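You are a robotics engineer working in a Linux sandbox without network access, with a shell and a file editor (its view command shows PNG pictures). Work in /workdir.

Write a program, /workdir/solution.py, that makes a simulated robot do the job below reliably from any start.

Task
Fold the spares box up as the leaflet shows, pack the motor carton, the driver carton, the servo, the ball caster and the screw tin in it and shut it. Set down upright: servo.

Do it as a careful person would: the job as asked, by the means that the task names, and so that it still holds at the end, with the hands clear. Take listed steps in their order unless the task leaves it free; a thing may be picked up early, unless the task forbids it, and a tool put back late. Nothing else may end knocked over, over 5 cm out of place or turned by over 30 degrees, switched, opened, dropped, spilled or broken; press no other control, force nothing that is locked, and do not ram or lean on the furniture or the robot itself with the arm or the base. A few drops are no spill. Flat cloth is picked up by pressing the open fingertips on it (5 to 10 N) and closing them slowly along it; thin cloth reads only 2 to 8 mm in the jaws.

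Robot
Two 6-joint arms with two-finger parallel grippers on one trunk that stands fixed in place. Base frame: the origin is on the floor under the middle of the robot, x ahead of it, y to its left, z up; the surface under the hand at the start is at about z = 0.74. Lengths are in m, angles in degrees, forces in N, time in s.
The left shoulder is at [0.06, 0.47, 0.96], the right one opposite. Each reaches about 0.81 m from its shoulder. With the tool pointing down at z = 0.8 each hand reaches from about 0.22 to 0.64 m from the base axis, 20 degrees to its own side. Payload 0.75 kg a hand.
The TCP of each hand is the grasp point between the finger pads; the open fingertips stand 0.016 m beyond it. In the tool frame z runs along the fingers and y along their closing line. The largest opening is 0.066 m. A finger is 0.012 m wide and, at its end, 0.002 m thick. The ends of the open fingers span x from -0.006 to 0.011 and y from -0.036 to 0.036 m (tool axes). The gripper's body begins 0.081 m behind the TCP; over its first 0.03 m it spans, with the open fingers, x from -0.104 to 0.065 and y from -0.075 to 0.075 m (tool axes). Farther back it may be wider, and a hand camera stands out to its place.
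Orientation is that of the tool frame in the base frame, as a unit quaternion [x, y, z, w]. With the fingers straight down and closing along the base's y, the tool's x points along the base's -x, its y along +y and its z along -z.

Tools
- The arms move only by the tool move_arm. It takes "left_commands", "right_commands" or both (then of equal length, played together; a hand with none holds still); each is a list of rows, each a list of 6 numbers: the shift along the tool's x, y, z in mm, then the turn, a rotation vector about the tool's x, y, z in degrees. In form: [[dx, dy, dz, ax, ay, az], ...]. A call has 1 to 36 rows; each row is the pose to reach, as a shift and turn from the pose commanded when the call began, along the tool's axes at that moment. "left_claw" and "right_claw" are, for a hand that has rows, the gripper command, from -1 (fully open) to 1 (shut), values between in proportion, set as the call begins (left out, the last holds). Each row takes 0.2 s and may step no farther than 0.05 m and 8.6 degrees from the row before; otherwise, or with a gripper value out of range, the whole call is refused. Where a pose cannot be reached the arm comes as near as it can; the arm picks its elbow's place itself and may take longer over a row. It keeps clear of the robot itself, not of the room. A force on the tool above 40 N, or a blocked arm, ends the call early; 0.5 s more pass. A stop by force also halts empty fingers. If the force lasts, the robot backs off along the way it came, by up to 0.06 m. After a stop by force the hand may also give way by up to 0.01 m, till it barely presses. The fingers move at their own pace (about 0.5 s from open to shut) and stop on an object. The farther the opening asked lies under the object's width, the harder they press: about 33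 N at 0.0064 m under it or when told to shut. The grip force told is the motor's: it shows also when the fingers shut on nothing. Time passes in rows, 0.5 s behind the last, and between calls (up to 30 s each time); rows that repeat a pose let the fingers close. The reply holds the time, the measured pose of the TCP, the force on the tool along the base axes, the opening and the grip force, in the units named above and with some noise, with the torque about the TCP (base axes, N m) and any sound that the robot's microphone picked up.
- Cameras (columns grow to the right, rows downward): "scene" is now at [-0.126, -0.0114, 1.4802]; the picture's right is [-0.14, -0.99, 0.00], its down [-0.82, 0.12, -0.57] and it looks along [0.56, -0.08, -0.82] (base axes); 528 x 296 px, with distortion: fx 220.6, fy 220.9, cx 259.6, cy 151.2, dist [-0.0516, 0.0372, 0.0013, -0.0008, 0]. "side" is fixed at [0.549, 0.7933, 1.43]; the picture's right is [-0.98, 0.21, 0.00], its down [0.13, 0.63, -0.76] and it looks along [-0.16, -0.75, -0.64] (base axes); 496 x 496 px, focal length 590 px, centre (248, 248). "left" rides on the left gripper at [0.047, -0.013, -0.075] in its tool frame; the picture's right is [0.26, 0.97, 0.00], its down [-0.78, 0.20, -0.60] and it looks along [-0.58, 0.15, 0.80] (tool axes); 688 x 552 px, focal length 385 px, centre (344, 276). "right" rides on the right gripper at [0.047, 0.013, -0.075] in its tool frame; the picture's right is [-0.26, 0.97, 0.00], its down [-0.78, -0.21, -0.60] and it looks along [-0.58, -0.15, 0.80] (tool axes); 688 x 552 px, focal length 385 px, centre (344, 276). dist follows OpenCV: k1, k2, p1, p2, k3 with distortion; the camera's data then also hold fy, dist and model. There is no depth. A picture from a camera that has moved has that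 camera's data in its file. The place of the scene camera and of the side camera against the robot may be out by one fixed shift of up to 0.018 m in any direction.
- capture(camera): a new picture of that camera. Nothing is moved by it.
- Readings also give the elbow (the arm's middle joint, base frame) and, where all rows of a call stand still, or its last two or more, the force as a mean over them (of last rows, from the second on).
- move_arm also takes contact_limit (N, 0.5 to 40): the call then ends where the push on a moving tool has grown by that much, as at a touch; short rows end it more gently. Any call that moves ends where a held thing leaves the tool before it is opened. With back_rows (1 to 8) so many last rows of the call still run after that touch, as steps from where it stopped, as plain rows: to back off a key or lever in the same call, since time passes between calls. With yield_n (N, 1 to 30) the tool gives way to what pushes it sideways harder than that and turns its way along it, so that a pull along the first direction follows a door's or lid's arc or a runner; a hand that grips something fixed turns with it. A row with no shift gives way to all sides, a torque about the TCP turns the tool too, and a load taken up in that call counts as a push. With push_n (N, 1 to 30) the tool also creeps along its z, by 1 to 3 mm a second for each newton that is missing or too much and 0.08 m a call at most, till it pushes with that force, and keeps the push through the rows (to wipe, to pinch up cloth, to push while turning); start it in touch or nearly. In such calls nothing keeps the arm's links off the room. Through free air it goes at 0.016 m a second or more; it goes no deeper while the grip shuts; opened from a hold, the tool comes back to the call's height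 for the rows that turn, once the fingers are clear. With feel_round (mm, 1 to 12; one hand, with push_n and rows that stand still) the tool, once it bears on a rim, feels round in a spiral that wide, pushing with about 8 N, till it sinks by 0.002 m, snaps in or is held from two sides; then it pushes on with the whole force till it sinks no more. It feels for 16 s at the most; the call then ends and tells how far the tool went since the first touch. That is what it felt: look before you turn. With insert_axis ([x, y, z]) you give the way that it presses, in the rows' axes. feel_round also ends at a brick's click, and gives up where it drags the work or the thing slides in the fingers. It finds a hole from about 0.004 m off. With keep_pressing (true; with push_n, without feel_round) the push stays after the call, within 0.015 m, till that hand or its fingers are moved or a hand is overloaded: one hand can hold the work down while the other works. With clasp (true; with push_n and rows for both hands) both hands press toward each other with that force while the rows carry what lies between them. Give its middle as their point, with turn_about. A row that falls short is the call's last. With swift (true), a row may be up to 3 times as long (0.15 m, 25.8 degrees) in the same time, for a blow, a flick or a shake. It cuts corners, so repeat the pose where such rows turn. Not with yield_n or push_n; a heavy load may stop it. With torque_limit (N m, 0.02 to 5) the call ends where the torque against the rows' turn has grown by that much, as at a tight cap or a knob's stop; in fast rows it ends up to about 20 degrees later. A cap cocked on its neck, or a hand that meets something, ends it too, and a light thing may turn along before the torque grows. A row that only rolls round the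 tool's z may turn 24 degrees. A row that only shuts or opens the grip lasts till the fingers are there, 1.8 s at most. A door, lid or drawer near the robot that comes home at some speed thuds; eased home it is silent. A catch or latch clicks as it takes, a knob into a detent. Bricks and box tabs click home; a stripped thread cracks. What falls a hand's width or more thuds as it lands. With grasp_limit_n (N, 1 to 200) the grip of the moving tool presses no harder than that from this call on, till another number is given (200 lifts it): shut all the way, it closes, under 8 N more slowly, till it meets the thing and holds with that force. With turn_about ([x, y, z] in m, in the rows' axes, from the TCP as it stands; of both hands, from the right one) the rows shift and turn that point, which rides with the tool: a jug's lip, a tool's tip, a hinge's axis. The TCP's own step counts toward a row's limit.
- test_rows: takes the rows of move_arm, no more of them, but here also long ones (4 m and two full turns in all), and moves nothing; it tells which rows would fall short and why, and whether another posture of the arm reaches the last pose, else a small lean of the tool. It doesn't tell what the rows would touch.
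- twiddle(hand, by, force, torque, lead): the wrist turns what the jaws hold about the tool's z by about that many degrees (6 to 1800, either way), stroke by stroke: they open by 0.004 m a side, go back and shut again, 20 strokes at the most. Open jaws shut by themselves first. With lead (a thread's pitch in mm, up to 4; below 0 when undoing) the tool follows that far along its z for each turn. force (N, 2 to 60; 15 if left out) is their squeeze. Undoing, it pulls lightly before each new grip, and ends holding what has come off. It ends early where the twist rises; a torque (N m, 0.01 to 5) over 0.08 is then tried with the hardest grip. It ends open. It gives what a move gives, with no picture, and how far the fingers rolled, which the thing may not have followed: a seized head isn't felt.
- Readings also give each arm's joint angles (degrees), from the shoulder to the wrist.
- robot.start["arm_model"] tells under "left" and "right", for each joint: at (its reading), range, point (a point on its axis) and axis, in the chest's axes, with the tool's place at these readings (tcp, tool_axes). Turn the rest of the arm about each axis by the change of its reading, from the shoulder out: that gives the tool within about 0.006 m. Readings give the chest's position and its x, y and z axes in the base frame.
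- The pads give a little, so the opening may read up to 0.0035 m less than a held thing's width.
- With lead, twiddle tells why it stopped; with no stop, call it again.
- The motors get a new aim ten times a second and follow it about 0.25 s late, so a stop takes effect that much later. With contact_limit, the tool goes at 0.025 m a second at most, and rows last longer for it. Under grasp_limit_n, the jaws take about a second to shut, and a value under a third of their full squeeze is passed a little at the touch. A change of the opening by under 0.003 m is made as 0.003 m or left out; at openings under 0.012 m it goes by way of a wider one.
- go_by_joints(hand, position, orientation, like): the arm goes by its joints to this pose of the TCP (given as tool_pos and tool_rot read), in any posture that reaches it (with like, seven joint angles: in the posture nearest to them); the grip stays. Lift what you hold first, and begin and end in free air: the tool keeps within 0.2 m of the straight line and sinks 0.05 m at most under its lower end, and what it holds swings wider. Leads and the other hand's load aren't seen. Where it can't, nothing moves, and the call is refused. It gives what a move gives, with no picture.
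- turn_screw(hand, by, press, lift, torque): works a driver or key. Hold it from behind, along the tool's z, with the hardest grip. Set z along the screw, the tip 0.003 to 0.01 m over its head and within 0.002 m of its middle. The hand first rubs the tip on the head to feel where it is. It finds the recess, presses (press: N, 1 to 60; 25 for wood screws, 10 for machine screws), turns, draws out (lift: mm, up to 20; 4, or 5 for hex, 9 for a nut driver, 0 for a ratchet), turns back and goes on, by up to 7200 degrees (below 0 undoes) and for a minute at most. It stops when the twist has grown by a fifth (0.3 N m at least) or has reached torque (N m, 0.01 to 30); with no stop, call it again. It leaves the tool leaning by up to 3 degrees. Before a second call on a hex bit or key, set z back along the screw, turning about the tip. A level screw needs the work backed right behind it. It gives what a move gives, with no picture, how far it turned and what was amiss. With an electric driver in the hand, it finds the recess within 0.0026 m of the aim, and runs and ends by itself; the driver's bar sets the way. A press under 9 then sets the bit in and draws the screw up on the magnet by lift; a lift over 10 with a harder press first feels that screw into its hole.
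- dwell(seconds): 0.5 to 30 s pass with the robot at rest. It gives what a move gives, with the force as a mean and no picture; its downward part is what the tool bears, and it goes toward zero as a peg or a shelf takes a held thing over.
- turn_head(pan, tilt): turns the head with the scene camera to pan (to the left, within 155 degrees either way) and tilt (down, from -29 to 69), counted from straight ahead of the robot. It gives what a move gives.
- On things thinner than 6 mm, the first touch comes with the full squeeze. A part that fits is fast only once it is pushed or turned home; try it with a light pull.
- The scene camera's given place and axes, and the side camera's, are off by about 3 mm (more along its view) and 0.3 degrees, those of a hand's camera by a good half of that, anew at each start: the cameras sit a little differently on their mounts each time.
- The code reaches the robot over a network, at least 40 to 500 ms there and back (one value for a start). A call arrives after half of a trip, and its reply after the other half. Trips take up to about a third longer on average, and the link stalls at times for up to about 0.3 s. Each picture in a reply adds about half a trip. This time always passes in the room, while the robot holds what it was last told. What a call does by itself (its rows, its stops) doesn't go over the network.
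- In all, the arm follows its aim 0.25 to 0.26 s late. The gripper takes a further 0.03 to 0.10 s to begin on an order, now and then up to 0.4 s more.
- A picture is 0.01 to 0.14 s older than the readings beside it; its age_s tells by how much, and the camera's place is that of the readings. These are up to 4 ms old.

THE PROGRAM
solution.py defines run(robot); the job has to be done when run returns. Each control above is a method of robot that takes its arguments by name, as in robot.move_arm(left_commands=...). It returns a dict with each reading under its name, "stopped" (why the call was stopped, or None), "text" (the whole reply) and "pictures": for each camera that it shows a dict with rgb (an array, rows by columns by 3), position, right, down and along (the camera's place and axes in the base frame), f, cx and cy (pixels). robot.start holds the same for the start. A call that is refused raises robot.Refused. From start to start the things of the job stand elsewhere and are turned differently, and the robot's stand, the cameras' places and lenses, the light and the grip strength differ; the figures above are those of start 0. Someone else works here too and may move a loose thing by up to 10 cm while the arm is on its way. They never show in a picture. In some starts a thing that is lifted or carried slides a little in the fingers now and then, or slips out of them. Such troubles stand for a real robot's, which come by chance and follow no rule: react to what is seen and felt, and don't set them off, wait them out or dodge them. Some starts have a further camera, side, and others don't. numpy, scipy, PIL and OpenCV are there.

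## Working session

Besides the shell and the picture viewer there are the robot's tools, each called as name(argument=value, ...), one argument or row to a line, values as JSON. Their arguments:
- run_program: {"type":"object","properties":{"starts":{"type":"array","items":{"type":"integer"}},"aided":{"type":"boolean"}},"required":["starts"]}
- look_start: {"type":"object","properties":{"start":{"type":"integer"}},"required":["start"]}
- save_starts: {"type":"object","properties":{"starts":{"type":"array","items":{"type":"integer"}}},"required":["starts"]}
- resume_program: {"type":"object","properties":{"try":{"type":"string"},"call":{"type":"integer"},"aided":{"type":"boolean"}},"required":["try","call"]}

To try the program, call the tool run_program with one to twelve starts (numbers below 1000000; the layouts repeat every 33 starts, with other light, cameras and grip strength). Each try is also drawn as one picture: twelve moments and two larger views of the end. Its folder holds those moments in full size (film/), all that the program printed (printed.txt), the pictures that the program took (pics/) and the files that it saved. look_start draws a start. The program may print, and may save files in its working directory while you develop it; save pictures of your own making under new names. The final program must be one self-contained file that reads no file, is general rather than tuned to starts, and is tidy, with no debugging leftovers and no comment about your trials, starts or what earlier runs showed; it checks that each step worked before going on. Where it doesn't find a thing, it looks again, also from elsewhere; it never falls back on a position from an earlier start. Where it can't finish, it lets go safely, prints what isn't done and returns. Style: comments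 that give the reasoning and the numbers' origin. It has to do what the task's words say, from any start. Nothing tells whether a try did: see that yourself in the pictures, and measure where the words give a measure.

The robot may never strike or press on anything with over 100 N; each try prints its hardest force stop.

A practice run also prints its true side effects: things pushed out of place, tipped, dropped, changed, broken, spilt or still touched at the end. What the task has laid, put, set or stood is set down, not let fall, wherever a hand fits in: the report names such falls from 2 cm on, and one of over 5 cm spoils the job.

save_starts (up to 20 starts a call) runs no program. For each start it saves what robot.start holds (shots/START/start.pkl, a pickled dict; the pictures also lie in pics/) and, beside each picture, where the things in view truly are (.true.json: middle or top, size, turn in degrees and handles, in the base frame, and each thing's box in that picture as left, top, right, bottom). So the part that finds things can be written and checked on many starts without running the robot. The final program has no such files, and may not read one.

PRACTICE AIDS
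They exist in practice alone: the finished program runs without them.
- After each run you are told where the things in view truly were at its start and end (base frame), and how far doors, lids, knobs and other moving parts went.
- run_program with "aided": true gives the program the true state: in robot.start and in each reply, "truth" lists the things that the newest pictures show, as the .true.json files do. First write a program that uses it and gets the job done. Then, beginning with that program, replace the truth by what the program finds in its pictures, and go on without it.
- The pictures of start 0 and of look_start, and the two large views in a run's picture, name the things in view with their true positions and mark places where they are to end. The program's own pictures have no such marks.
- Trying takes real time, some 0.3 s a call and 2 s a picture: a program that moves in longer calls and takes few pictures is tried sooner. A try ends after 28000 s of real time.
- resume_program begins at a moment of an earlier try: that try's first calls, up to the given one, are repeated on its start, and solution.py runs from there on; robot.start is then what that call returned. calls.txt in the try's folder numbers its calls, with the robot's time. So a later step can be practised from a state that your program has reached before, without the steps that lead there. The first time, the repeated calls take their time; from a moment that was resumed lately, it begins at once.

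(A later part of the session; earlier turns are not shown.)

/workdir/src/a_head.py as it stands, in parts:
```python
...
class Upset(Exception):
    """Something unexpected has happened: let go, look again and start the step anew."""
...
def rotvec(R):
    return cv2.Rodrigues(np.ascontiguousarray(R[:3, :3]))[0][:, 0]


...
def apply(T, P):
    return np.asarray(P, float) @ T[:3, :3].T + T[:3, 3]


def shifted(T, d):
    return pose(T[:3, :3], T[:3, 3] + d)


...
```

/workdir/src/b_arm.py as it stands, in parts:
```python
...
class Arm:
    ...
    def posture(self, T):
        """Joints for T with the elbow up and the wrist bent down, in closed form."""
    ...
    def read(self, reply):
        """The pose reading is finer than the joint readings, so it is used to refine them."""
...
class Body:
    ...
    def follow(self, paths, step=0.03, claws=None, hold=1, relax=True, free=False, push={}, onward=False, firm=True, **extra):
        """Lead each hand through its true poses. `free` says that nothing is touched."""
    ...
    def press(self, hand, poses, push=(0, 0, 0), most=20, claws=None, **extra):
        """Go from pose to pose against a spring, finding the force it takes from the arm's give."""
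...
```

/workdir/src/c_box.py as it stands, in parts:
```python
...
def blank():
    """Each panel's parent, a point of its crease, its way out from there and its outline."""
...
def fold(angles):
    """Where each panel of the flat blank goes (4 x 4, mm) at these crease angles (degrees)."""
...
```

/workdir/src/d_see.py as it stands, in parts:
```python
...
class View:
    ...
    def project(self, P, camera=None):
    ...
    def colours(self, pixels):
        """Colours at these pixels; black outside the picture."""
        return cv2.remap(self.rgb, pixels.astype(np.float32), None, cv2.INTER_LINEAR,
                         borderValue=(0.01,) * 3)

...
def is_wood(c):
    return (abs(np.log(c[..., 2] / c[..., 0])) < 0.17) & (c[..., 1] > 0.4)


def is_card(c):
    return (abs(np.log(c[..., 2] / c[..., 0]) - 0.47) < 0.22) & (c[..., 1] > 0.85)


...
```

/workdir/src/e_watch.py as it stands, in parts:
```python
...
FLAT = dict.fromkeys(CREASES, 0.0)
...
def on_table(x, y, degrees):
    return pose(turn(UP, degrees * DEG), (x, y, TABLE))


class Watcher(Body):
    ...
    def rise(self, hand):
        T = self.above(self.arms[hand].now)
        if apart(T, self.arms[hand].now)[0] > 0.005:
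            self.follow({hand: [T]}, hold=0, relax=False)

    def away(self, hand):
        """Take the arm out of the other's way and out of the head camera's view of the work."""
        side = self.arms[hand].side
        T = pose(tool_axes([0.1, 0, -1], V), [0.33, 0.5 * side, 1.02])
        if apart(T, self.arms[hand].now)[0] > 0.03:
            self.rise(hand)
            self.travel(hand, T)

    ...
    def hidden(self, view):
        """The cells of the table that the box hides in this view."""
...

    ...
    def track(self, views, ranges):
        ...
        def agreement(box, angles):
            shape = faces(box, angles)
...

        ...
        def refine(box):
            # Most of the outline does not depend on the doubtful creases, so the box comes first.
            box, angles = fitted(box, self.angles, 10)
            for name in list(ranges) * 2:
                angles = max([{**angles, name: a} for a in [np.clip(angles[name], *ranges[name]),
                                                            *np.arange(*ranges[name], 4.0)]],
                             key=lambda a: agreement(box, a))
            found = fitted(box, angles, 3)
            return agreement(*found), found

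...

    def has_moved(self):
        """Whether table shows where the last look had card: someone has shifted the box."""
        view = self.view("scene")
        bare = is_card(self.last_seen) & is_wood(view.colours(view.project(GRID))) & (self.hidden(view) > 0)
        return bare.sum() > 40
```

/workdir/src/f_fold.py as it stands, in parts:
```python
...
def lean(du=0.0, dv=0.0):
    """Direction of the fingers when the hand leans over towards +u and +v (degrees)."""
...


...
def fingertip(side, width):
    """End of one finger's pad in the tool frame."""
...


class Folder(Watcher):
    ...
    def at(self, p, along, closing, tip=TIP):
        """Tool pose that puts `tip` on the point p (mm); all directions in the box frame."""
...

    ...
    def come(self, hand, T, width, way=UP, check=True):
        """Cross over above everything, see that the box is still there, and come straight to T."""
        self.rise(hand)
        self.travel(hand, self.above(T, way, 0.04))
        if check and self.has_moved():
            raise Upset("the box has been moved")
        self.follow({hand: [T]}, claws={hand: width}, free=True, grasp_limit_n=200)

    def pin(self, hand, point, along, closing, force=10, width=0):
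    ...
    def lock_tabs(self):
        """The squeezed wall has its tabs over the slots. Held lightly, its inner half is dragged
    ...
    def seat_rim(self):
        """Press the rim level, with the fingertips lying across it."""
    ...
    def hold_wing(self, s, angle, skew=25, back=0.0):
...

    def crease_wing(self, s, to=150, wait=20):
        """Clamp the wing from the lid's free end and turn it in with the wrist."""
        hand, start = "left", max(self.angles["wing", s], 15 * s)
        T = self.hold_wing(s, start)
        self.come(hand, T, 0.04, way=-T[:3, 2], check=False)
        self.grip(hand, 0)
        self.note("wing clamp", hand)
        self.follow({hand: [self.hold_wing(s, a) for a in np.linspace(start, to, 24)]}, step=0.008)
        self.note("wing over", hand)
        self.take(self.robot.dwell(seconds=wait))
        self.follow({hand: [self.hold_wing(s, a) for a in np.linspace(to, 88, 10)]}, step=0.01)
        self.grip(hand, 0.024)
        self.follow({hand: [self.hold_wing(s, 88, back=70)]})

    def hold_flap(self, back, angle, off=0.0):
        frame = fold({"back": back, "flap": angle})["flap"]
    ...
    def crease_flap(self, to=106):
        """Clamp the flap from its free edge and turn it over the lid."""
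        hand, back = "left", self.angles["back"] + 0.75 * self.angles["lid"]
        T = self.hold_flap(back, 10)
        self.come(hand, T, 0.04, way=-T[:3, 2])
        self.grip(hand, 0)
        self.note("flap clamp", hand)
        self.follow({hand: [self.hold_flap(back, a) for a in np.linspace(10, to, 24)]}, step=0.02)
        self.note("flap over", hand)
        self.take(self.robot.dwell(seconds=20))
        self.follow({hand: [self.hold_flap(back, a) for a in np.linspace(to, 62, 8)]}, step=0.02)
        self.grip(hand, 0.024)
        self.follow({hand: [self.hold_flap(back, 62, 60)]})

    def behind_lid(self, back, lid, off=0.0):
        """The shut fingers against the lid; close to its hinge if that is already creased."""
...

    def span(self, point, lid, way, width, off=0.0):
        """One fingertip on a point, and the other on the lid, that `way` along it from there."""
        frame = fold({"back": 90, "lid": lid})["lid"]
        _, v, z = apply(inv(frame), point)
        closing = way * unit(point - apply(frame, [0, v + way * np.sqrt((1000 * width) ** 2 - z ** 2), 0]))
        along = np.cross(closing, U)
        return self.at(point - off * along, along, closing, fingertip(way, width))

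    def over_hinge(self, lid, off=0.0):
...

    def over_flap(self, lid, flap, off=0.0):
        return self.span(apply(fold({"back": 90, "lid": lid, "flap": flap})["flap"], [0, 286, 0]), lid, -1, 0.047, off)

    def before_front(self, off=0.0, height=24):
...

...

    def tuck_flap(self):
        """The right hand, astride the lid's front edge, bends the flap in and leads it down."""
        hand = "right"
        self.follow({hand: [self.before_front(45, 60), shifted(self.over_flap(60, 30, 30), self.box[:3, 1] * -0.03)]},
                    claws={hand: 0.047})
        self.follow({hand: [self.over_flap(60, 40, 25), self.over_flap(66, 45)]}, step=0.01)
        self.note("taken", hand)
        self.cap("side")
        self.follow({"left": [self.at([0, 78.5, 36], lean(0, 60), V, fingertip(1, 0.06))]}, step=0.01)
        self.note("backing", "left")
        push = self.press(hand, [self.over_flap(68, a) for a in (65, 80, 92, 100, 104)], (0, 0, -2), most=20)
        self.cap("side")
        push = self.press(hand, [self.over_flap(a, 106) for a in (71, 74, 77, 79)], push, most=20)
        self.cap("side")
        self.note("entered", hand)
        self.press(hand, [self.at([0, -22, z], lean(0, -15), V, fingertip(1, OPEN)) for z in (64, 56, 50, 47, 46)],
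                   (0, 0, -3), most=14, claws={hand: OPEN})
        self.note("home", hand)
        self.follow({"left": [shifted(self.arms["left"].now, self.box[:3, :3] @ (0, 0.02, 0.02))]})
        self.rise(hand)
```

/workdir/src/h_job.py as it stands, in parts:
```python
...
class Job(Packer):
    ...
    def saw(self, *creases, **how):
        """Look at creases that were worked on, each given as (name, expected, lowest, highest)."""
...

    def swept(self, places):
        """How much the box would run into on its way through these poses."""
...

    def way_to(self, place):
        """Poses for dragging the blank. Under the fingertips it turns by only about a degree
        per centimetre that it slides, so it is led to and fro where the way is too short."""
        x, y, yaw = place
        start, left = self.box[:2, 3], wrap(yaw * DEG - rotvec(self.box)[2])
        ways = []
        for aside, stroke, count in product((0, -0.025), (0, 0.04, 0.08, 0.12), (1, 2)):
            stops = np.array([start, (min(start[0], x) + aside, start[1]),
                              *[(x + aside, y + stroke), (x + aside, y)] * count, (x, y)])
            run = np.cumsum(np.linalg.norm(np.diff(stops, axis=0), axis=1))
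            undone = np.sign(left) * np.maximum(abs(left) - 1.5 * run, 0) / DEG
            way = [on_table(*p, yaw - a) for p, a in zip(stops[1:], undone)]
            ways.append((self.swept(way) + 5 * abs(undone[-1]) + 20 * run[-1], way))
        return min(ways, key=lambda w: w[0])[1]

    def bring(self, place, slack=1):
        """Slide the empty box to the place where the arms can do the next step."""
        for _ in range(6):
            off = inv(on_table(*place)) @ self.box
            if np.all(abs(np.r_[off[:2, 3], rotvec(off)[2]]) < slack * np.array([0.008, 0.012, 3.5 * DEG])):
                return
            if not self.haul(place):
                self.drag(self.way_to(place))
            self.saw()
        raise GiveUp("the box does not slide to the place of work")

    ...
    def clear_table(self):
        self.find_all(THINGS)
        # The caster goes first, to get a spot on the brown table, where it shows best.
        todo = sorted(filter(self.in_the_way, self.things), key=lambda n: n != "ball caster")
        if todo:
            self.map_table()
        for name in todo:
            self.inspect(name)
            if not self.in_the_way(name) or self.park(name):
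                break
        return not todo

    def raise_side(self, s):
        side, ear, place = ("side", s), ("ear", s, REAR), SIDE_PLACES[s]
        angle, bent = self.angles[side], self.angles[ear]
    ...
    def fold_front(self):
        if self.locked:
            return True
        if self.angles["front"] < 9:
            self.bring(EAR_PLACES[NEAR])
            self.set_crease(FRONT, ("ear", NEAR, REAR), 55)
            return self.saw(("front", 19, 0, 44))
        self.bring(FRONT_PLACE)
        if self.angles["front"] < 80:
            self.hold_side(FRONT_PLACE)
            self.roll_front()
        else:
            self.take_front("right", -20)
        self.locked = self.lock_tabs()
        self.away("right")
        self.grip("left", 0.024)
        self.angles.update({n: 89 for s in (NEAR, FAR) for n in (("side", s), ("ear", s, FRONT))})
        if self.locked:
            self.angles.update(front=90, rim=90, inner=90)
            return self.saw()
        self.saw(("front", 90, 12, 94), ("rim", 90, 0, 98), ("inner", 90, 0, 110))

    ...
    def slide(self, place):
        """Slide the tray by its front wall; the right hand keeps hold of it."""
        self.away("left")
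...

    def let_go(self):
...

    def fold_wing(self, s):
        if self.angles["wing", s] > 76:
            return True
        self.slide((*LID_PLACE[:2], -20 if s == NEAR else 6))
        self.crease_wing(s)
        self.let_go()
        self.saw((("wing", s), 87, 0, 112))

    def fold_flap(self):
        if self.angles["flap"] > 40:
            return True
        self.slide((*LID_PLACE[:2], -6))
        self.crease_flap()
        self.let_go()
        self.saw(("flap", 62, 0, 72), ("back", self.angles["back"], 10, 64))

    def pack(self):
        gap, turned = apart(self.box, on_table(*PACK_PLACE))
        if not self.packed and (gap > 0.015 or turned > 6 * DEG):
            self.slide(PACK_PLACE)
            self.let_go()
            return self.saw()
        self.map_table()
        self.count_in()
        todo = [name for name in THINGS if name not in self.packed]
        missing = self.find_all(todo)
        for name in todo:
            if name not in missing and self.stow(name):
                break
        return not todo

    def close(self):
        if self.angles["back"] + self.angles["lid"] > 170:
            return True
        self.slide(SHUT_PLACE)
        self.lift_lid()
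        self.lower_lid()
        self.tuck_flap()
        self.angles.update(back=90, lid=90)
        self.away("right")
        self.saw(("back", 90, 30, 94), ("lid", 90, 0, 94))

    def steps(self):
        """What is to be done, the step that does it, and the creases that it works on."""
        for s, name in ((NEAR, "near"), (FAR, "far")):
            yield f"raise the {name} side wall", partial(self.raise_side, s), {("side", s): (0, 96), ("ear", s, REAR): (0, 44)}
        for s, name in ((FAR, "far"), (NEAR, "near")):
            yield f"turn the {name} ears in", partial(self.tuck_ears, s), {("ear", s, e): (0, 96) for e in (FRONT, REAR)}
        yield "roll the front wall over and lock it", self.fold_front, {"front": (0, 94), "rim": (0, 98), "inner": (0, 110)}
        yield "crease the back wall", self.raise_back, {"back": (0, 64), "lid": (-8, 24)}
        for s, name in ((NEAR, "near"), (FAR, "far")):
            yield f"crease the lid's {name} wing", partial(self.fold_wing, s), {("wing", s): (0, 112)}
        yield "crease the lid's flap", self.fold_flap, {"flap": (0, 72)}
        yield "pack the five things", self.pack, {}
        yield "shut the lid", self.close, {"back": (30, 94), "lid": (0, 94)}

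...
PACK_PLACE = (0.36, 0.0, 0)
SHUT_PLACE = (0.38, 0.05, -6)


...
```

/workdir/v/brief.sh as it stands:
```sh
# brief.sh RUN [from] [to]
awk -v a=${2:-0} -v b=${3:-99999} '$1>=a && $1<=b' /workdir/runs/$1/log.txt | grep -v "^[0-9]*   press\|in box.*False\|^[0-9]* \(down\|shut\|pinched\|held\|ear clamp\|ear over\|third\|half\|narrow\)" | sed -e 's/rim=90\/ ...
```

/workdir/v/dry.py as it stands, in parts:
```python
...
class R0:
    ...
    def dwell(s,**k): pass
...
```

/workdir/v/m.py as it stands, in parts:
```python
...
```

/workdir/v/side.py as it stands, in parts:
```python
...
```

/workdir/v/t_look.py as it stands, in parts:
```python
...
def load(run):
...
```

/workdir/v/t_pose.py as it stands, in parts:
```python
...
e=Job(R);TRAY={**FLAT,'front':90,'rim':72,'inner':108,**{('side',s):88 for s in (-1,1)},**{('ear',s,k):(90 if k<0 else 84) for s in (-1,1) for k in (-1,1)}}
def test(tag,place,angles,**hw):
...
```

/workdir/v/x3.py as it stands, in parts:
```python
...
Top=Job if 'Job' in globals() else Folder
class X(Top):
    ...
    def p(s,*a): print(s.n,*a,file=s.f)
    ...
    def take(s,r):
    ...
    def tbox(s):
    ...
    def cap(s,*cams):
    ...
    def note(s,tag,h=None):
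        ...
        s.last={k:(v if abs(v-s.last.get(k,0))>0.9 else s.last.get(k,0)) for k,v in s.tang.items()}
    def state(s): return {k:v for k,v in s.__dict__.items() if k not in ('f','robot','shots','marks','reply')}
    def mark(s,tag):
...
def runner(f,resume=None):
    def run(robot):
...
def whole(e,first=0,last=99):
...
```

```bash
cd /workdir; grep -h "clamp\|wing over\|flap over\|ear over" runs/056_start*/log.txt | cut -c1-110 | awk '{print}' | grep "wing\|flap" | head -40; sh v/brief.sh 056_start13 78 262 | grep -v "find\|inspect\|before\|got\|over\|put"
```

```text
550 wing clamp (0.383 0.060 -20) tip[-113, 202, 91] F[0, 0, 0] w2.0 rim=82 back=36 fBE=84
551 wing over (0.386 0.058 -20) tip[-65, 197, 100] F[-7, 3, 0] w2.5 inner=99 nW=144 flap=-15 lid=-2
575 wing clamp (0.383 0.060 6) tip[113, 197, 95] F[6, -1, 0] w2.0 nW=86 flap=-4 lid=-1 fW=14
576 wing over (0.383 0.060 6) tip[64, 195, 100] F[2, 1, -2] w2.2 flap=-15 fW=146
601 flap clamp (0.382 0.061 -6) tip[0, 243, 127] F[0, 0, 0] w2.0 back=34 flap=9 lid=1 fW=87
602 flap over (0.382 0.060 -6 t1) tip[1, 214, 124] F[-2, 3, 0] w2.0 flap=104 lid=3
448 wing clamp (0.383 0.058 -20) tip[-112, 202, 92] F[2, -1, 0] w1.8 back=36 front=90 fBE=85 flap=1
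449 wing over (0.385 0.056 -20) tip[-64, 196, 102] F[1, 3, 1] w2.3 lid=-4 flap=-14 nW=144
473 wing clamp (0.377 0.057 5) tip[113, 197, 95] F[2, 0, 0] w2.1 back=37 lid=-2 flap=-3 nW=87 fW=12
474 wing over (0.380 0.058 4) tip[64, 192, 102] F[4, 0, -1] w2.1 lid=2 flap=-11 fW=146
499 flap clamp (0.384 0.058 -6) tip[0, 243, 127] F[-5, -1, 0] w1.8 back=34 lid=-0 flap=9 fW=87
500 flap over (0.384 0.058 -6) tip[0, 214, 125] F[-2, 3, 1] w1.8 lid=2 flap=105
521 flap clamp (0.383 0.058 -6) tip[-1, 247, 121] F[-1, 0, -2] w0.0 back=35 lid=-0 flap=62
522 flap over (0.384 0.057 -6) tip[1, 218, 122] F[0, 4, 1] w0.0 flap=118
478 wing clamp (0.384 0.060 -20) tip[-112, 201, 95] F[-1, 1, 1] w1.9 back=35 lid=3 fBE=84 fFE=90
479 wing over (0.386 0.058 -20) tip[-64, 194, 103] F[6, 1, 1] w2.2 nW=146 flap=-16
502 wing clamp (0.384 0.061 6) tip[114, 195, 97] F[3, -1, 0] w1.9 nW=87 flap=-5 lid=2 fW=14
503 wing over (0.385 0.062 5 t1) tip[67, 192, 105] F[6, 1, 0] w2.6 flap=-15 lid=-0 fW=144
527 flap clamp (0.383 0.061 -6) tip[0, 240, 130] F[0, -1, -1] w1.9 flap=8 back=34 lid=4 fW=86
528 flap over (0.383 0.061 -6) tip[0, 211, 127] F[1, 2, 0] w1.9 flap=104 lid=6
78 MARK calibrated t110
94 UPSET the screw tin is not between the fingers (0.447 0.121 -12) 
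99 look err(0.0 0.0 0.1)  (0.443 0.121 -12)
103 look err(0.4 0.1 -0.1)  (0.443 0.121 -12)
151 look err(1.0 0.4 -0.2)  (0.394 0.155 -10)
162 look err(0.9 0.6 -0.5)  (0.392 0.156 -7)
173 look err(0.8 0.2 -0.3)  (0.394 0.154 -4)
184 look err(1.5 0.3 -0.1)  (0.394 0.157 -4)
195 look err(0.5 0.7 -0.7)  (0.396 0.158 -3)
206 # stopped in row 2 (left hand): the held thing left the tool; the commanded pose is now the measured one
213 look err(1.2 0.4 -0.1) nBE=22/21 (0.396 0.157 -3)
220 ear grip (0.400 0.157 -3) tip[-115, 97, 5] F[0, 1, 0] w38.4 nBE=21
222 tipped (0.400 0.156 -3) tip[-102, 96, 22] F[-13, 6, 12] w38.4 nS=54
230 look err(-0.3 0.6 -0.5) nS=28/26 nBE=20/20 (0.398 0.156 -3)
235 ear grip (0.402 0.156 -3) tip[-109, 97, 5] F[-1, 1, 0] w36.1 nS=26
237 tipped (0.413 0.165 2) tip[-97, 96, 17] F[-9, 4, 11] w33.6 nS=81 nBE=15
244 look err(-0.2 0.5 -0.3) nS=44/42 nBE=16/16 (0.411 0.165 2)
249 clamped (0.408 0.165 2) tip[-98, 2, 3] F[0, 3, 14] w2.0 nS=88 nBE=17
260 look err(1.5 0.8 -0.2) nS=78/78 nBE=8/8 (0.388 0.157 0)
260 MARK 0 raise the near side wall t447
```

```bash
cd /workdir; grep -n "UPSET" runs/056_start1[35]/log.txt | cut -c1-150; grep -B8 -A3 "UPSET.*fingers" runs/056_start15/log.txt | cut -c1-150; ls runs/056_start15; head -c 600 runs/056_start15/calls.txt; grep -i "moved\|someone" runs/056_start15/*.txt | head -5 | cut -c1-300
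```

```text
runs/056_start13/log.txt:7:94 UPSET the screw tin is not between the fingers (0.447 0.121 -12) 
runs/056_start13/log.txt:55:324 UPSET stopped in row 1 (left hand): the force on the tool passed its limit at 40 N (the readings are from after the st
runs/056_start13/log.txt:180:743 UPSET the box has been moved (0.365 -0.002 1) 
runs/056_start15/log.txt:130:610 UPSET the motor carton is not between the fingers (0.363 -0.003 0) 
599 in box screw tin 0.63 True [1. 1.] (0.363 -0.003 0) 
599 in box ball caster 0.63 True [-2.  6.] (0.363 -0.003 0) 
599 in box motor carton 0.00 False [-20.  20.] (0.363 -0.003 0) 
599 in box driver carton 0.02 False [20.  1.] (0.363 -0.003 0) 
599 in box servo 0.00 False [15.  7.] (0.363 -0.003 0) 
604 inspect motor carton 0.82 (0.363 -0.003 0) 
607 before motor carton 0.79 1.4 (0.363 -0.003 0) 
610 got (0.363 -0.003 0) tip[228, -220, 10] F[-16, -8, 1] w0.0 
610 UPSET the motor carton is not between the fingers (0.363 -0.003 0) 
615 look err(-1.2 -3.8 0.3) rim=90/80 inner=90/99 lid=3/-0 flap=73/70 (0.360 -0.004 0)
619 look err(-0.5 -3.0 0.5) rim=90/80 inner=90/99 lid=3/-0 flap=73/70 (0.360 -0.003 0)
624 in box screw tin 0.63 True [0. 1.] (0.363 -0.003 0) 
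calls.txt
film
film.png
log.txt
marks.pkl
pics
printed.txt
shots.pkl
solution.py
1 1.3 s move_arm
2 3.8 s go_by_joints
3 5.2 s move_arm
4 6.8 s go_by_joints
5 8.3 s turn_head
6 8.5 s capture
7 11.3 s go_by_joints
8 12.7 s move_arm
9 12.9 s capture
10 15.3 s go_by_joints
11 16.7 s move_arm
12 17.1 s capture
13 21.6 s go_by_joints
14 23.0 s move_arm
15 23.2 s capture
16 26.6 s go_by_joints
17 28.0 s move_arm
18 28.2 s capture
19 30.4 s go_by_joints
20 31.8 s move_arm
21 32.0 s capture
22 37.4 s go_by_joints
23 38.8 s move_arm
24 39.0 s capture
25 43.1 s go_by_joints
26 44.5 s move_arm
27 44.7 s capture
28 47.2 s go_by_joints
29 48.5 s move_arm
30 48.8 s capture
31 51.4 s go_
```

```bash
cd /workdir; python - <<'E'
import re
def sub(f,a,b):
    s=open(f).read();assert s.count(a)==1,(f,a,s.count(a));open(f,'w').write(s.replace(a,b))
F='src/f_fold.py';J='src/h_job.py';W='src/e_watch.py'
# closing
s=open(F).read();i=s.index('    def tuck_flap(self):')
s=s[:i]+'''    def tuck_flap(self):
        """The right hand, astride the lid's front edge, bends the flap in and leads it down."""
        hand, T = "right", self.over_flap(66, 62)
        self.follow({hand: [self.before_front(45, 60), self.at([0, -125, 140], -Z, V), shifted(T, UP * 0.055)]},
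                    claws={hand: 0.047})
        self.follow({hand: [T]}, step=0.008)
        self.note("taken", hand)
        self.cap("side")
        self.follow({"left": [self.at([0, 78.5, 36], lean(0, 60), V, fingertip(1, 0.06))]}, step=0.01)
        self.note("backing", "left")
        push = (0, 0, -2)
        # The flap's edge passes the rim at 75 degrees. If it lands on it, it is bent in further.
        for flap in (105, 114, 122):
            push = self.press(hand, [self.over_flap(68, flap - a) for a in (28, 14, 5, 0)], push)
            self.cap("side")
            poses = [self.over_flap(a, flap) for a in (71, 74, 77, 79, 79)]
            self.press(hand, poses, push)
            self.cap("side")
            self.note("entered", hand)
            if apply(self.arms[hand].now, TIP)[2] - apply(poses[-1], TIP)[2] < 0.004:
                break
        self.press(hand, [self.at([0, -22, z], lean(0, -5), V, fingertip(1, OPEN)) for z in (66, 57, 50, 47, 46)],
                   (0, 0, -3), most=14, claws={hand: OPEN})
        self.note("home", hand)
        self.follow({"left": [shifted(self.arms["left"].now, self.box[:3, :3] @ (0, 0.02, 0.02))]})
        self.rise(hand)
'''
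open(F,'w').write(s)
sub(F,'''    def over_flap(self, lid, flap, off=0.0):
        return self.span(apply(fold({"back": 90, "lid": lid, "flap": flap})["flap"], [0, 286, 0]), lid, -1, 0.047, off)''',
'''    def over_flap(self, lid, flap):
        return self.span(apply(fold({"back": 90, "lid": lid, "flap": flap})["flap"], [0, 286, 0]), lid, -1, 0.047)''')
sub(F,'def span(self, point, lid, way, width, off=0.0):','def span(self, point, lid, way, width):')
sub(F,'''        along = np.cross(closing, U)
        return self.at(point - off * along, along, closing, fingertip(way, width))''','''        return self.at(point, np.cross(closing, U), closing, fingertip(way, width))''')
# come: check after the descent too
sub(F,'''        if check and self.has_moved():
            raise Upset("the box has been moved")
        self.follow({hand: [T]}, claws={hand: width}, free=True, grasp_limit_n=200)
''','''        if check:
            self.check_box()
        self.follow({hand: [T]}, claws={hand: width}, free=True, grasp_limit_n=200)
        if check:
            self.check_box()
''')
sub(W,'''    def has_moved(self):
        """Whether table shows where the last look had card: someone has shifted the box."""
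        view = self.view("scene")
        bare = is_card(self.last_seen) & is_wood(view.colours(view.project(GRID))) & (self.hidden(view) > 0)
        return bare.sum() > 40
''','''    def check_box(self):
        """If table shows where the last look had card, someone has shifted the box."""
        view = self.view("scene")
        bare = is_card(self.last_seen) & is_wood(view.colours(view.project(GRID))) & (self.hidden(view) > 0)
        self.note("bare %d" % bare.sum()) if bare.sum() > 15 else None
        if bare.sum() > 40:
            raise Upset("the box has been moved")
''')
sub(W,'''            for name in list(ranges) * 2:
                angles = max([{**angles, name: a} for a in [np.clip(angles[name], *ranges[name]),
                                                            *np.arange(*ranges[name], 4.0)]],
                             key=lambda a: agreement(box, a))
''','''            # The lid rides on the back wall, so these two are also tried together.
            for names in [("back", "lid")] * ("lid" in ranges) + [(n,) for n in ranges] * 2:
                tried = [[np.clip(angles[n], *ranges[n]), *np.arange(*ranges[n], 4.0 * len(names))] for n in names]
                angles = max([{**angles, **dict(zip(names, a))} for a in product(*tried)],
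                             key=lambda a: agreement(box, a))
''')
# wing and flap report whether they were held
sub(F,'''        self.note("wing over", hand)
        self.take(self.robot.dwell(seconds=wait))
''','''        self.note("wing over", hand)
        held = self.arms[hand].width > 0.001
        self.take(self.robot.dwell(seconds=20))
''')
sub(F,'def crease_wing(self, s, to=150, wait=20):','def crease_wing(self, s, to=150):')
sub(F,'''        self.follow({hand: [self.hold_wing(s, 88, back=70)]})
''','''        self.follow({hand: [self.hold_wing(s, 88, back=70)]})
        return held
''')
sub(F,'''        self.note("flap clamp", hand)
''','''        self.note("flap clamp", hand)
        if self.arms[hand].width < 0.001:
            raise Upset("the flap is not between the fingers")
''')
sub(F,'''        self.note("flap over", hand)
''','''        self.note("flap over", hand)
        # Folded over the lid, the flap hardly shows against it; the jaws tell that it has come along.
        self.angles["flap"] = 62 if self.arms[hand].width > 0.001 else 20
''')
sub(J,'''        self.crease_wing(s)
        self.let_go()
        self.saw((("wing", s), 87, 0, 112))''','''        held = self.crease_wing(s)
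        self.let_go()
        self.saw((("wing", s), 87, 64 * held, 112))''')
sub(J,'''        self.saw(("flap", 62, 0, 72), ("back", self.angles["back"], 10, 64))''','''        self.saw(("back", self.angles["back"], 10, 64))''')
sub(J,'''self.fold_flap, {"flap": (0, 72)}''','''self.fold_flap, {"back": (0, 64), "lid": (-8, 24)}''')
sub(J,'''        self.locked = self.lock_tabs()
        self.away("right")''','''        self.locked = self.lock_tabs()
        if self.locked:
            self.seat_rim()
        self.away("right")''')
sub(J,'''        """Poses for dragging the blank. Under the fingertips it turns by only about a degree
        per centimetre that it slides, so it is led to and fro where the way is too short."""''',
'''        """Poses for dragging the blank. Under the fingertips it turns by only about 0.6 radians
        per metre that it slides, so it is led to and fro where the way is too short."""''')
sub(J,'''product((0, -0.025), (0, 0.04, 0.08, 0.12), (1, 2)):''','''product((0, -0.025), (0, 0.04, 0.08, 0.12), (1, 2, 3)):''')
sub(J,'''            undone = np.sign(left) * np.maximum(abs(left) - 1.5 * run, 0) / DEG
            way = [on_table(*p, yaw - a) for p, a in zip(stops[1:], undone)]
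            ways.append((self.swept(way) + 5 * abs(undone[-1]) + 20 * run[-1], way))''',
'''            way = [on_table(*p, yaw - a) for p, a in zip(stops[1:], left * (1 - run / (run[-1] + 1e-9)) / DEG)]
            ways.append((self.swept(way) + 5 * max(abs(left) - 0.6 * run[-1], 0) / DEG + 20 * run[-1], way))''')
sub(J,'''        for _ in range(6):
            off = inv(on_table(*place)) @ self.box
            if np.all(abs(np.r_[off[:2, 3], rotvec(off)[2]]) < slack * np.array([0.008, 0.012, 3.5 * DEG])):''',
'''        for ease in (1, 1, 1.3, 1.6, 2, 2.5):
            off = inv(on_table(*place)) @ self.box
            if np.all(abs(np.r_[off[:2, 3], rotvec(off)[2]]) < max(slack, ease) * np.array([0.008, 0.012, 3.5 * DEG])):''')
sub(J,'''        todo = [name for name in THINGS if name not in self.packed]
        missing''','''        todo = [name for name in THINGS if name not in self.packed]
        if not todo:
            self.saw()
            return True
        missing''')
sub(J,'''                break
        return not todo

    def close''','''                break

    def close''')
sub(J,'self.slide(SHUT_PLACE)','self.slide(PACK_PLACE)')
sub(J,'SHUT_PLACE = (0.38, 0.05, -6)\n','')
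E
cat > /tmp/t.py <<'E'
import sys; sys.path.insert(0,'/workdir/v')
from t_pose import *
A={**FLAT,'front':90,'rim':90,'inner':90,'back':90,'flap':62,**{(k,s):88 for s in (-1,1) for k in ('side','wing')},**{('ear',s,k):88 for s in (-1,1) for k in (-1,1)}}
P=PACK_PLACE
hold=(lambda:e.at([0,-73,22],-Z,V),.009)
test('lift0',P,{**A,'back':35,'lid':3},left=(lambda:e.behind_lid(35,3,12),0),right=hold)
test('lift1',P,{**A,'back':90,'lid':12},left=(lambda:e.behind_lid(90,12),0),right=hold)
test('stop',P,{**A,'lid':20},left=(lambda:e.over_hinge(20,12),.06),right=(lambda:e.before_front(3),.06))
test('appr',P,{**A,'lid':60},left=(lambda:e.over_hinge(60),.06),right=(lambda:e.before_front(45,60),.047))
test('appr1',P,{**A,'lid':60},left=(lambda:e.over_hinge(60),.06),right=(lambda:e.at([0,-125,140],-Z,V),.047))
test('appr2',P,{**A,'lid':54},left=(lambda:e.over_hinge(60),.06),right=(lambda:shifted(e.over_flap(66,62),UP*.055),.047))
test('take',P,{**A,'lid':66},left=(lambda:e.over_hinge(60),.06),right=(lambda:e.over_flap(66,62),.047))
B=lambda:e.at([0,78.5,36],lean(0,60),V,fingertip(1,.06))
test('push',P,{**A,'lid':68,'flap':104},left=(B,.06),right=(lambda:e.over_flap(68,104),.047))
test('in',P,{**A,'lid':79,'flap':104},left=(B,.06),right=(lambda:e.over_flap(79,104),.047))
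test('in',P,{**A,'lid':79,'flap':122},left=(B,.06),right=(lambda:e.over_flap(79,122),.047))
test('home',P,{**A,'lid':90,'flap':90},left=(B,.06),right=(lambda:e.at([0,-22,47],lean(0,-5),V,fingertip(1,OPEN)),OPEN))
e.box=on_table(*P)
for T in (e.before_front(3),e.before_front(45,60),e.at([0,-125,140],-Z,V),e.over_flap(66,62),e.over_flap(79,105)):
    a=e.arms['right'];print(np.degrees(a.posture(T)).round(),(inv(e.box)@T)[:3,1:3].T.round(2).tolist())
E
python /tmp/t.py; grep -n "drag\|def cap" -A0 v/x3.py
```

```text
lift0  hands=205 l:table=17 r:fing-front=0 r:fing-rim=1 r:fing-inner=0
lift1  hands=55 l:fing-lid=0 r:fing-front=0 r:fing-rim=1 r:fing-inner=0
stop  hands=149 l:fing-lid=0 r:fing-front=0 r:fing-rim=3 r:fing-inner=3 r:fing-nFE=1 r:fing-fFE=1
appr  hands=147 l:fing-back=1 l:fing-lid=0
appr1  hands=114 l:fing-back=1 l:fing-lid=0
appr2  hands=59 l:fing-back=1 l:fing-lid=0
take  hands=26 l:fing-back=1 l:fing-lid=5 r:fing-lid=0 r:fing-flap=0
push  hands=57 l:fing-back=1 r:fing-lid=0 r:fing-flap=0
in  hands=65 l:fing-back=1 r:fing-rim=5 r:fing-lid=0 r:fing-flap=0
in  hands=56 l:fing-back=1 r:fing-lid=0 r:fing-flap=0
home  hands=55 l:fing-back=1 r:fing-lid=0
[  39.   35.  112.   88.   34. -130.] [[-1.0, 0.0, 0.0], [0.0, 0.71, -0.71]]
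[  33.   26.  119.   82.   37. -127.] [[-1.0, 0.0, 0.0], [0.0, 0.71, -0.71]]
[49. 25. 86.  0. 68. 48.] [[0.0, 1.0, 0.0], [0.0, 0.0, -1.0]]
[54. 40. 70.  0. 70. 54.] [[0.0, 1.0, 0.01], [0.0, 0.01, -1.0]]
[50. 36. 87. 16. 45. 40.] [[0.0, 0.96, 0.29], [0.0, 0.29, -0.96]]
40:    def cap(s,*cams):
```

```bash
cd /workdir; cat > solution.py <<'E'
import sys; sys.path.insert(0,'/workdir/v')
from x3 import *
def job(e): whole(e,9)
run=runner(job,resume=('056_start27',692))
E
python -c "import solution"; cat v/dev.py | head -30
```

```text
import sys,pickle,glob
sys.path.insert(0,'/workdir/v')
for f in sorted(glob.glob('/workdir/src/[a-z]_*.py')): exec(compile(open(f).read(),f,'exec'))
np.set_printoptions(suppress=True,linewidth=200,precision=3)
```

resume_program(
  try="056_start27",
  call=692,
  aided=true,
)

```text
start 27: the program ran to its end; ended at 1721 s after 64 calls; force stops 0; side effects: none; picture: runs/057_start27/film.png
truly, at the start (base frame, m): spares box middle [0.473, 0.14, 0.741], turned -6.0 degrees; motor carton middle [0.63, -0.121, 0.755], turned 129.0 degrees; spares box inside top [0.473, 0.142, 0.743], turned -6.0 degrees; driver carton middle [0.486, -0.082, 0.749], turned 173.0 degrees; servo middle [0.456, -0.159, 0.755], turned 44.0 degrees; ball caster middle [0.281, -0.181, 0.751], turned 149.0 degrees; screw tin middle [0.361, -0.147, 0.75], turned 31.0 degrees; spares box left side middle [0.359, 0.153, 0.741], turned to 0.0 degrees (shut 90.0, open 0.0); red plug middle [0.331, -0.28, 0.746], turned -90.0 degrees; spares box left front ear middle [0.348, 0.052, 0.741], turned to -0.0 degrees (shut 90.0, open 0.0); orange plug middle [0.331, -0.325, 0.746], turned -90.0 degrees; red lead middle [0.455, -0.282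, 0.743]; spares box left back ear middle [0.37, 0.251, 0.741], turned to 0.0 degrees (shut 90.0, open 0.0); orange lead middle [0.455, -0.327, 0.743]; spares box front wall middle [0.462, 0.041, 0.741], turned to -0.0 degrees (shut 90.0, open 0.0); yellow plug middle [0.331, -0.37, 0.746], turned -90.0 degrees
truly, at the end (base frame, m): green plug middle [0.331, -0.415, 0.746], turned -90.0 degrees; yellow plug middle [0.331, -0.37, 0.746], turned -90.0 degrees; green lead middle [0.455, -0.417, 0.743]; orange plug middle [0.331, -0.325, 0.746], turned -90.0 degrees; yellow lead middle [0.455, -0.372, 0.743]; orange lead middle [0.455, -0.327, 0.743]; red plug middle [0.331, -0.28, 0.746], turned -90.0 degrees; red lead middle [0.455, -0.282, 0.743]; green plug middle [0.579, -0.415, 0.746], turned -90.0 degrees; yellow plug middle [0.579, -0.37, 0.746], turned -90.0 degrees; orange t-shirt middle [0.533, 0.74, 0.77], its own corners (two of the hem, then the upper outer ends) [[0.456, 0.76, 0.742], [0.522, 0.711, 0.745], [0.521, 0.654, 0.741], [0.478, 0.829, 0.741]], the middle of its top edge [0.632, 0.715, 0.749], 18% lying open; orange plug middle [0.579, -0.325, 0.746], turned -90.0 degrees; red plug middle [0.579, -0.28, 0.746], turned -90.0 degrees
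truly, parts that move: spares box left side turns from 90 (shut) to 0 (open) degrees: 0 at the start, -0.1 to 132.1 on the way, 89.4 at the end; spares box left front ear turns from 90 (shut) to 0 (open) degrees: -0 at the start, -1.4 to 141.9 on the way, 89.6 at the end; spares box left back ear turns from 90 (shut) to 0 (open) degrees: 0 at the start, 0 to 142.1 on the way, 89.6 at the end; spares box front wall turns from 90 (shut) to 0 (open) degrees: -0 at the start, -2.1 to 91 on the way, 89.4 at the end; spares box left lid wing turns from 90 (shut) to 0 (open) degrees: 0 at the start, -0.1 to 146.1 on the way, 87.6 at the end; spares box lid flap turns from 90 (shut) to 0 (open) degrees: 0 at the start, -15.8 to 103.9 on the way, 85.4 at the end; spares box back wall turns from 90 (shut) to 0 (open) degrees: -0 at the start, -2 to 90.6 on the way, 87.3 at the end; spares box lid turns from 90 (shut) to 0 (open) degrees: 0 at the start, -0.7 to 94.3 on the way, 94.3 at the end
```

```bash
cd /workdir; cut -c1-150 runs/057_start27/log.txt | grep -v "in box"; python - <<'E'
import pickle
print([(s['n'],s['cam']) for s in pickle.load(open('/workdir/runs/057_start27/shots.pkl','rb'))])
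E
```

```text
700 look err(2.4 -3.1 0.3) rim=90/83 inner=90/96 (0.361 -0.002 -0)
700 MARK 9 pack the five things t11
713 up (0.363 0.001 0) tip[1, 61, 127] F[1, 0, 0] w0.0 lid=12
718 stop (0.363 0.002 0) tip[0, -82, 25] F[-5, -4, 1] w59.5 
721   press [-0. -1. -1.] [ 2.  2. -1.] (0.364 0.002 0) tip[2, 58, 54] F[0, 4, -5] w59.8 nBE=90 back=91 lid=58 fBE=90
722   press [-1. -1. -1.] [ 1.  1. -0.] (0.364 0.002 0) tip[1, 56, 55] F[0, 5, -5] w59.8 lid=60
722 lid 60 (0.364 0.002 0) tip[1, 56, 55] F[0, 5, -5] w59.8 
724 taken (0.363 -0.001 0) tip[1, -49, 94] F[5, 8, 2] w46.7 flap=63 lid=64
726 backing (0.363 -0.002 0) tip[0, 64, 62] F[0, 1, 1] w60.0 flap=66
727   press [-0.  0. -0.] [-0. -3. -4.] (0.363 -0.002 0) tip[0, -49, 82] F[13, 17, 0] w46.7 flap=67 back=88 lid=73
728   press [-0.  0.  1.] [-0. -1. -2.] (0.363 -0.001 0) tip[0, -43, 82] F[12, 13, -1] w46.9 nBE=89 flap=76 back=85 lid=75 fBE=89
729   press [-0.  1. -0.] [ 1. -2.  1.] (0.363 -0.001 0) tip[1, -41, 84] F[-12, -19, 1] w47.0 flap=84 lid=74
730   press [-0.  1.  0.] [ 1. -2. -1.] (0.363 -0.001 0) tip[1, -39, 82] F[-12, -20, 2] w47.0 flap=91
732   press [-1.  1.  2.] [ 1. -1. -3.] (0.363 -0.001 0) tip[1, -39, 74] F[13, 14, -2] w47.2 flap=95 lid=78
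733   press [-1.  1.  2.] [ 1. -0. -0.] (0.363 -0.001 0) tip[1, -40, 70] F[12, 13, -4] w47.0 lid=79
734   press [-1.  0.  2.] [ 1. -0. -1.] (0.363 0.000 -1) tip[1, -41, 63] F[13, 12, -4] w47.2 back=86 lid=82
735   press [-1.  0.  3.] [ 1. -0. -0.] (0.363 0.000 -1) tip[1, -42, 60] F[12, 12, -4] w47.0 lid=84
736   press [-1.  1.  3.] [ 1. -1. -0.] (0.363 0.000 -1) tip[1, -43, 60] F[11, 8, -5] w47.0 flap=93
737 entered (0.363 0.000 -1) tip[1, -43, 60] F[11, 8, -5] w47.0 
738   press [ 0.  0. -2.] [-2. -1. -2.] (0.363 -0.001 -1) tip[-2, -56, 61] F[-10, -13, 3] w65.9 flap=91
739   press [ 0. -0. -1.] [ 0. -0. -1.] (0.363 -0.001 -1) tip[0, -55, 53] F[3, 7, 7] w65.9 flap=90 lid=88
740   press [ 0. -0. -1.] [-0. -1. -1.] (0.363 -0.001 -1) tip[0, -56, 47] F[-12, -14, 6] w65.8 flap=88 back=87 lid=91
741   press [-0. -0. -1.] [ 1. -0.  0.] (0.364 0.000 -1) tip[1, -55, 44] F[3, 3, 7] w65.9 flap=87 lid=92
742   press [-0. -0. -1.] [ 0. -0. -1.] (0.364 0.000 -1) tip[0, -55, 42] F[-2, -6, 6] w65.9 flap=86 lid=94
742 home (0.364 0.000 -1) tip[0, -55, 42] F[-2, -6, 6] w65.9 
751 look err(0.8 0.5 0.2) rim=90/83 inner=90/96 back=90/87 lid=90/94 flap=62/85 nBE=84/90 fBE=84/90 (0.359 -0.001 -1)
751 MARK 10 shut the lid t94
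756 end (0.363 -0.001 -1) nS=89 fW=88 fS=89
756 {'nS': 89, 'nFE': 90, 'nBE': 90, 'front': 89, 'nW': 88, 'flap': 85, 'back': 87, 'lid': 94, 'fBE': 90, 'fW': 88, 'fS': 89, 'rim': 83, 'inner': 96, 
756 END t99
[(693, 'scene'), (696, 'right'), (699, 'left'), (700, 'scene'), (703, 'scene'), (705, 'scene'), (725, 'side'), (731, 'side'), (737, 'side'), (750, 'left'), (751, 'scene'), (755, 'side'), (756, 'scene')]
```

```bash
cd /workdir/v; python side.py 057_start27:725 057_start27:731 057_start27:737 057_start27:755 057_start27:750 057_start27:696
```

```text
(no output)
```

View /workdir/pics/t.png

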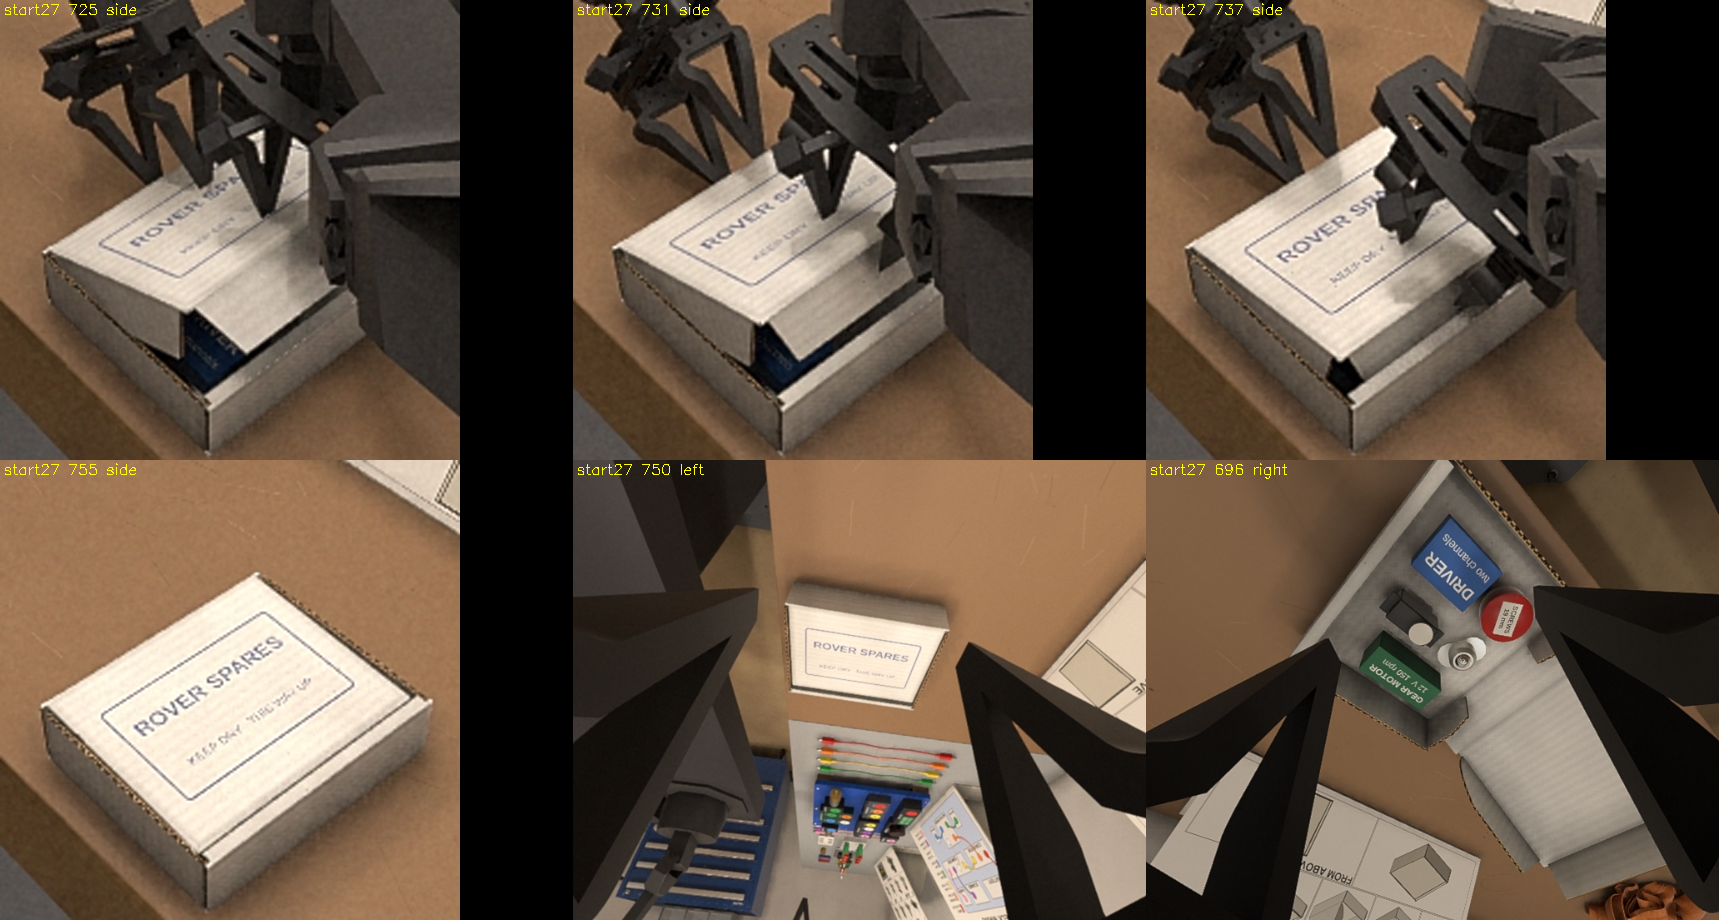

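```bash
cd /workdir; free -g | head -2; df -h /workdir | tail -1; du -sh runs/056_start27; nproc; python - <<'E'
import pickle
S=pickle.load(open('/workdir/runs/057_start27/shots.pkl','rb'))
print(S[1]['things']['servo'],S[1]['things']['ball caster'])
def sub(f,a,b):
    s=open(f).read();assert s.count(a)==1,(f,a,s.count(a));open(f,'w').write(s.replace(a,b))
sub('src/f_fold.py','for flap in (105, 114, 122):','for flap in (114, 124):')
sub('src/f_fold.py','for a in (28, 14, 5, 0)], push)','for a in (34, 18, 6, 0)], push)')
sub('src/f_fold.py','for z in (66, 57, 50, 47, 46)]','for z in (66, 57, 50, 47, 47)]')
sub('v/x3.py',"    def state(s):","""    def tell(s):
        T=s.tbox()
        if T is not None: s.p('things',' '.join('%s%s%s'%(n[:5],(apply(inv(T),s.tthings[n]['centre'])*1000).round().astype(int).tolist(),' t%s'%s.tthings[n]['tilt'] if s.tthings[n].get('tilt') else '') for n in THINGS if n in s.tthings).replace(', ',','))
    def withdraw(s):
        Top.withdraw(s);s.tell()
    def state(s):""")
E
```

```text
               total        used        free      shared  buff/cache   available
Mem:               3           0           3           0           0           3
/dev/vda        252G  4.1G   78G   6% /
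212M	runs/056_start27
2
{'name': 'servo', 'centre': [0.369, -0.018, 0.758], 'size': [0.054, 0.02, 0.031], 'yaw': 90.0, 'tilt': 0, 'foot_top_z': [0.743, 0.774]} {'name': 'ball caster', 'centre': [0.37, 0.04, 0.754], 'size': [0.046, 0.026, 0.022], 'yaw': 149.0, 'tilt': 0, 'foot_top_z': [0.743, 0.765]}
```

```bash
cd /workdir; ls runs/057_start27/pics | head -8; ls runs/056_start27/pics | wc -l;  du -sh runs/056_start27/*; python - <<'E'
import pickle,cv2,numpy as np
S=pickle.load(open('/workdir/runs/056_start27/shots.pkl','rb'))
print(len(S),[(s['n'],s['cam']) for s in S[:4]])
import glob
print(sorted(glob.glob('/workdir/runs/056_start27/pics/*.png'))[:10])
E
grep -n "shots.pkl" v/*.py | cut -c1-120
```

```text
756_scene.json
756_scene.png
757_scene.json
757_scene.png
760_right.json
760_right.png
763_left.json
763_left.png
362
20K	runs/056_start27/calls.txt
2.4M	runs/056_start27/film
1.3M	runs/056_start27/film.png
24K	runs/056_start27/log.txt
16M	runs/056_start27/marks.pkl
64M	runs/056_start27/pics
4.0K	runs/056_start27/printed.txt
130M	runs/056_start27/shots.pkl
4.0K	runs/056_start27/solution.py
177 [(6, 'scene'), (9, 'left'), (12, 'left'), (16, 'left')]
['/workdir/runs/056_start27/pics/000_left.png', '/workdir/runs/056_start27/pics/000_right.png', '/workdir/runs/056_start27/pics/000_scene.png', '/workdir/runs/056_start27/pics/000_side.png', '/workdir/runs/056_start27/pics/007_scene.png', '/workdir/runs/056_start27/pics/010_left.png', '/workdir/runs/056_start27/pics/014_left.png', '/workdir/runs/056_start27/pics/019_left.png', '/workdir/runs/056_start27/pics/023_left.png', '/workdir/runs/056_start27/pics/027_left.png']
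v/crop.py:6:S=[s for s in pickle.load(open(d+'/shots.pkl','rb')) if s['cam']==sys.argv[1]]
v/exp.py:30:    def save(s): pickle.dump(s.shots,open('shots.pkl','wb'));pickle.dump(s.rec,open('rec.pkl','wb'))
v/side.py:7:    if r not in C: C[r]=pickle.load(open('/workdir/runs/%s/shots.pkl'%r,'rb'))
v/t_cal.py:4:M=pickle.load(open(d+'/marks.pkl','rb'));e=X.__new__(X);e.__dict__.update(M[min(M)]);S=pickle.load(open(d+'
v/t_cal2.py:2:d='runs/'+sys.argv[1];S=pickle.load(open(d+'/shots.pkl','rb'))
v/t_cal3.py:3:d='runs/'+sys.argv[1];S=pickle.load(open(d+'/shots.pkl','rb'))
v/t_edge.py:4:    d='runs/'+run;S=pickle.load(open(d+'/shots.pkl','rb'))
v/t_find2.py:3:    M=pickle.load(open('runs/%s/marks.pkl'%d,'rb'));S=pickle.load(open('runs/%s/shots.pkl'%d,'rb'));n0=mi
v/t_ground.py:6:    M=pickle.load(open(d+'/marks.pkl','rb'));e=X.__new__(X);e.__dict__.update(M[min(M)]);S=pickle.load(o
v/t_items0.py:7:    M=pickle.load(open(d+'/marks.pkl','rb'));S=[s for s in pickle.load(open(d+'/shots.pkl','rb')) if s['
v/t_items2.py:5:    M=pickle.load(open('runs/%s/marks.pkl'%d,'rb'));S=pickle.load(open('runs/%s/shots.pkl'%d,'rb'));n0=m
v/t_items3.py:17:    M=pickle.load(open('runs/%s/marks.pkl'%d,'rb'));S=pickle.load(open('runs/%s/shots.pkl'%d,'rb'));n0=
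v/t_look.py:5:    d='runs/'+run;S=pickle.load(open(d+'/shots.pkl','rb'));M=pickle.load(open(d+'/marks.pkl','rb'))
v/t_mount.py:5:    S=pickle.load(open('runs/048_start%d/shots.pkl'%n,'rb'));E=pickle.load(open('v/err_048_start%d.pkl'%n
v/t_slot.py:2:S=pickle.load(open('/workdir/runs/051_start20/shots.pkl','rb'))
v/x2.py:63:    def save(s): pickle.dump(s.shots,open('shots.pkl','wb'))
v/x3.py:76:        pickle.dump(s.shots,open('shots.pkl','wb'));pickle.dump(s.marks,open('marks.pkl','wb'))
```

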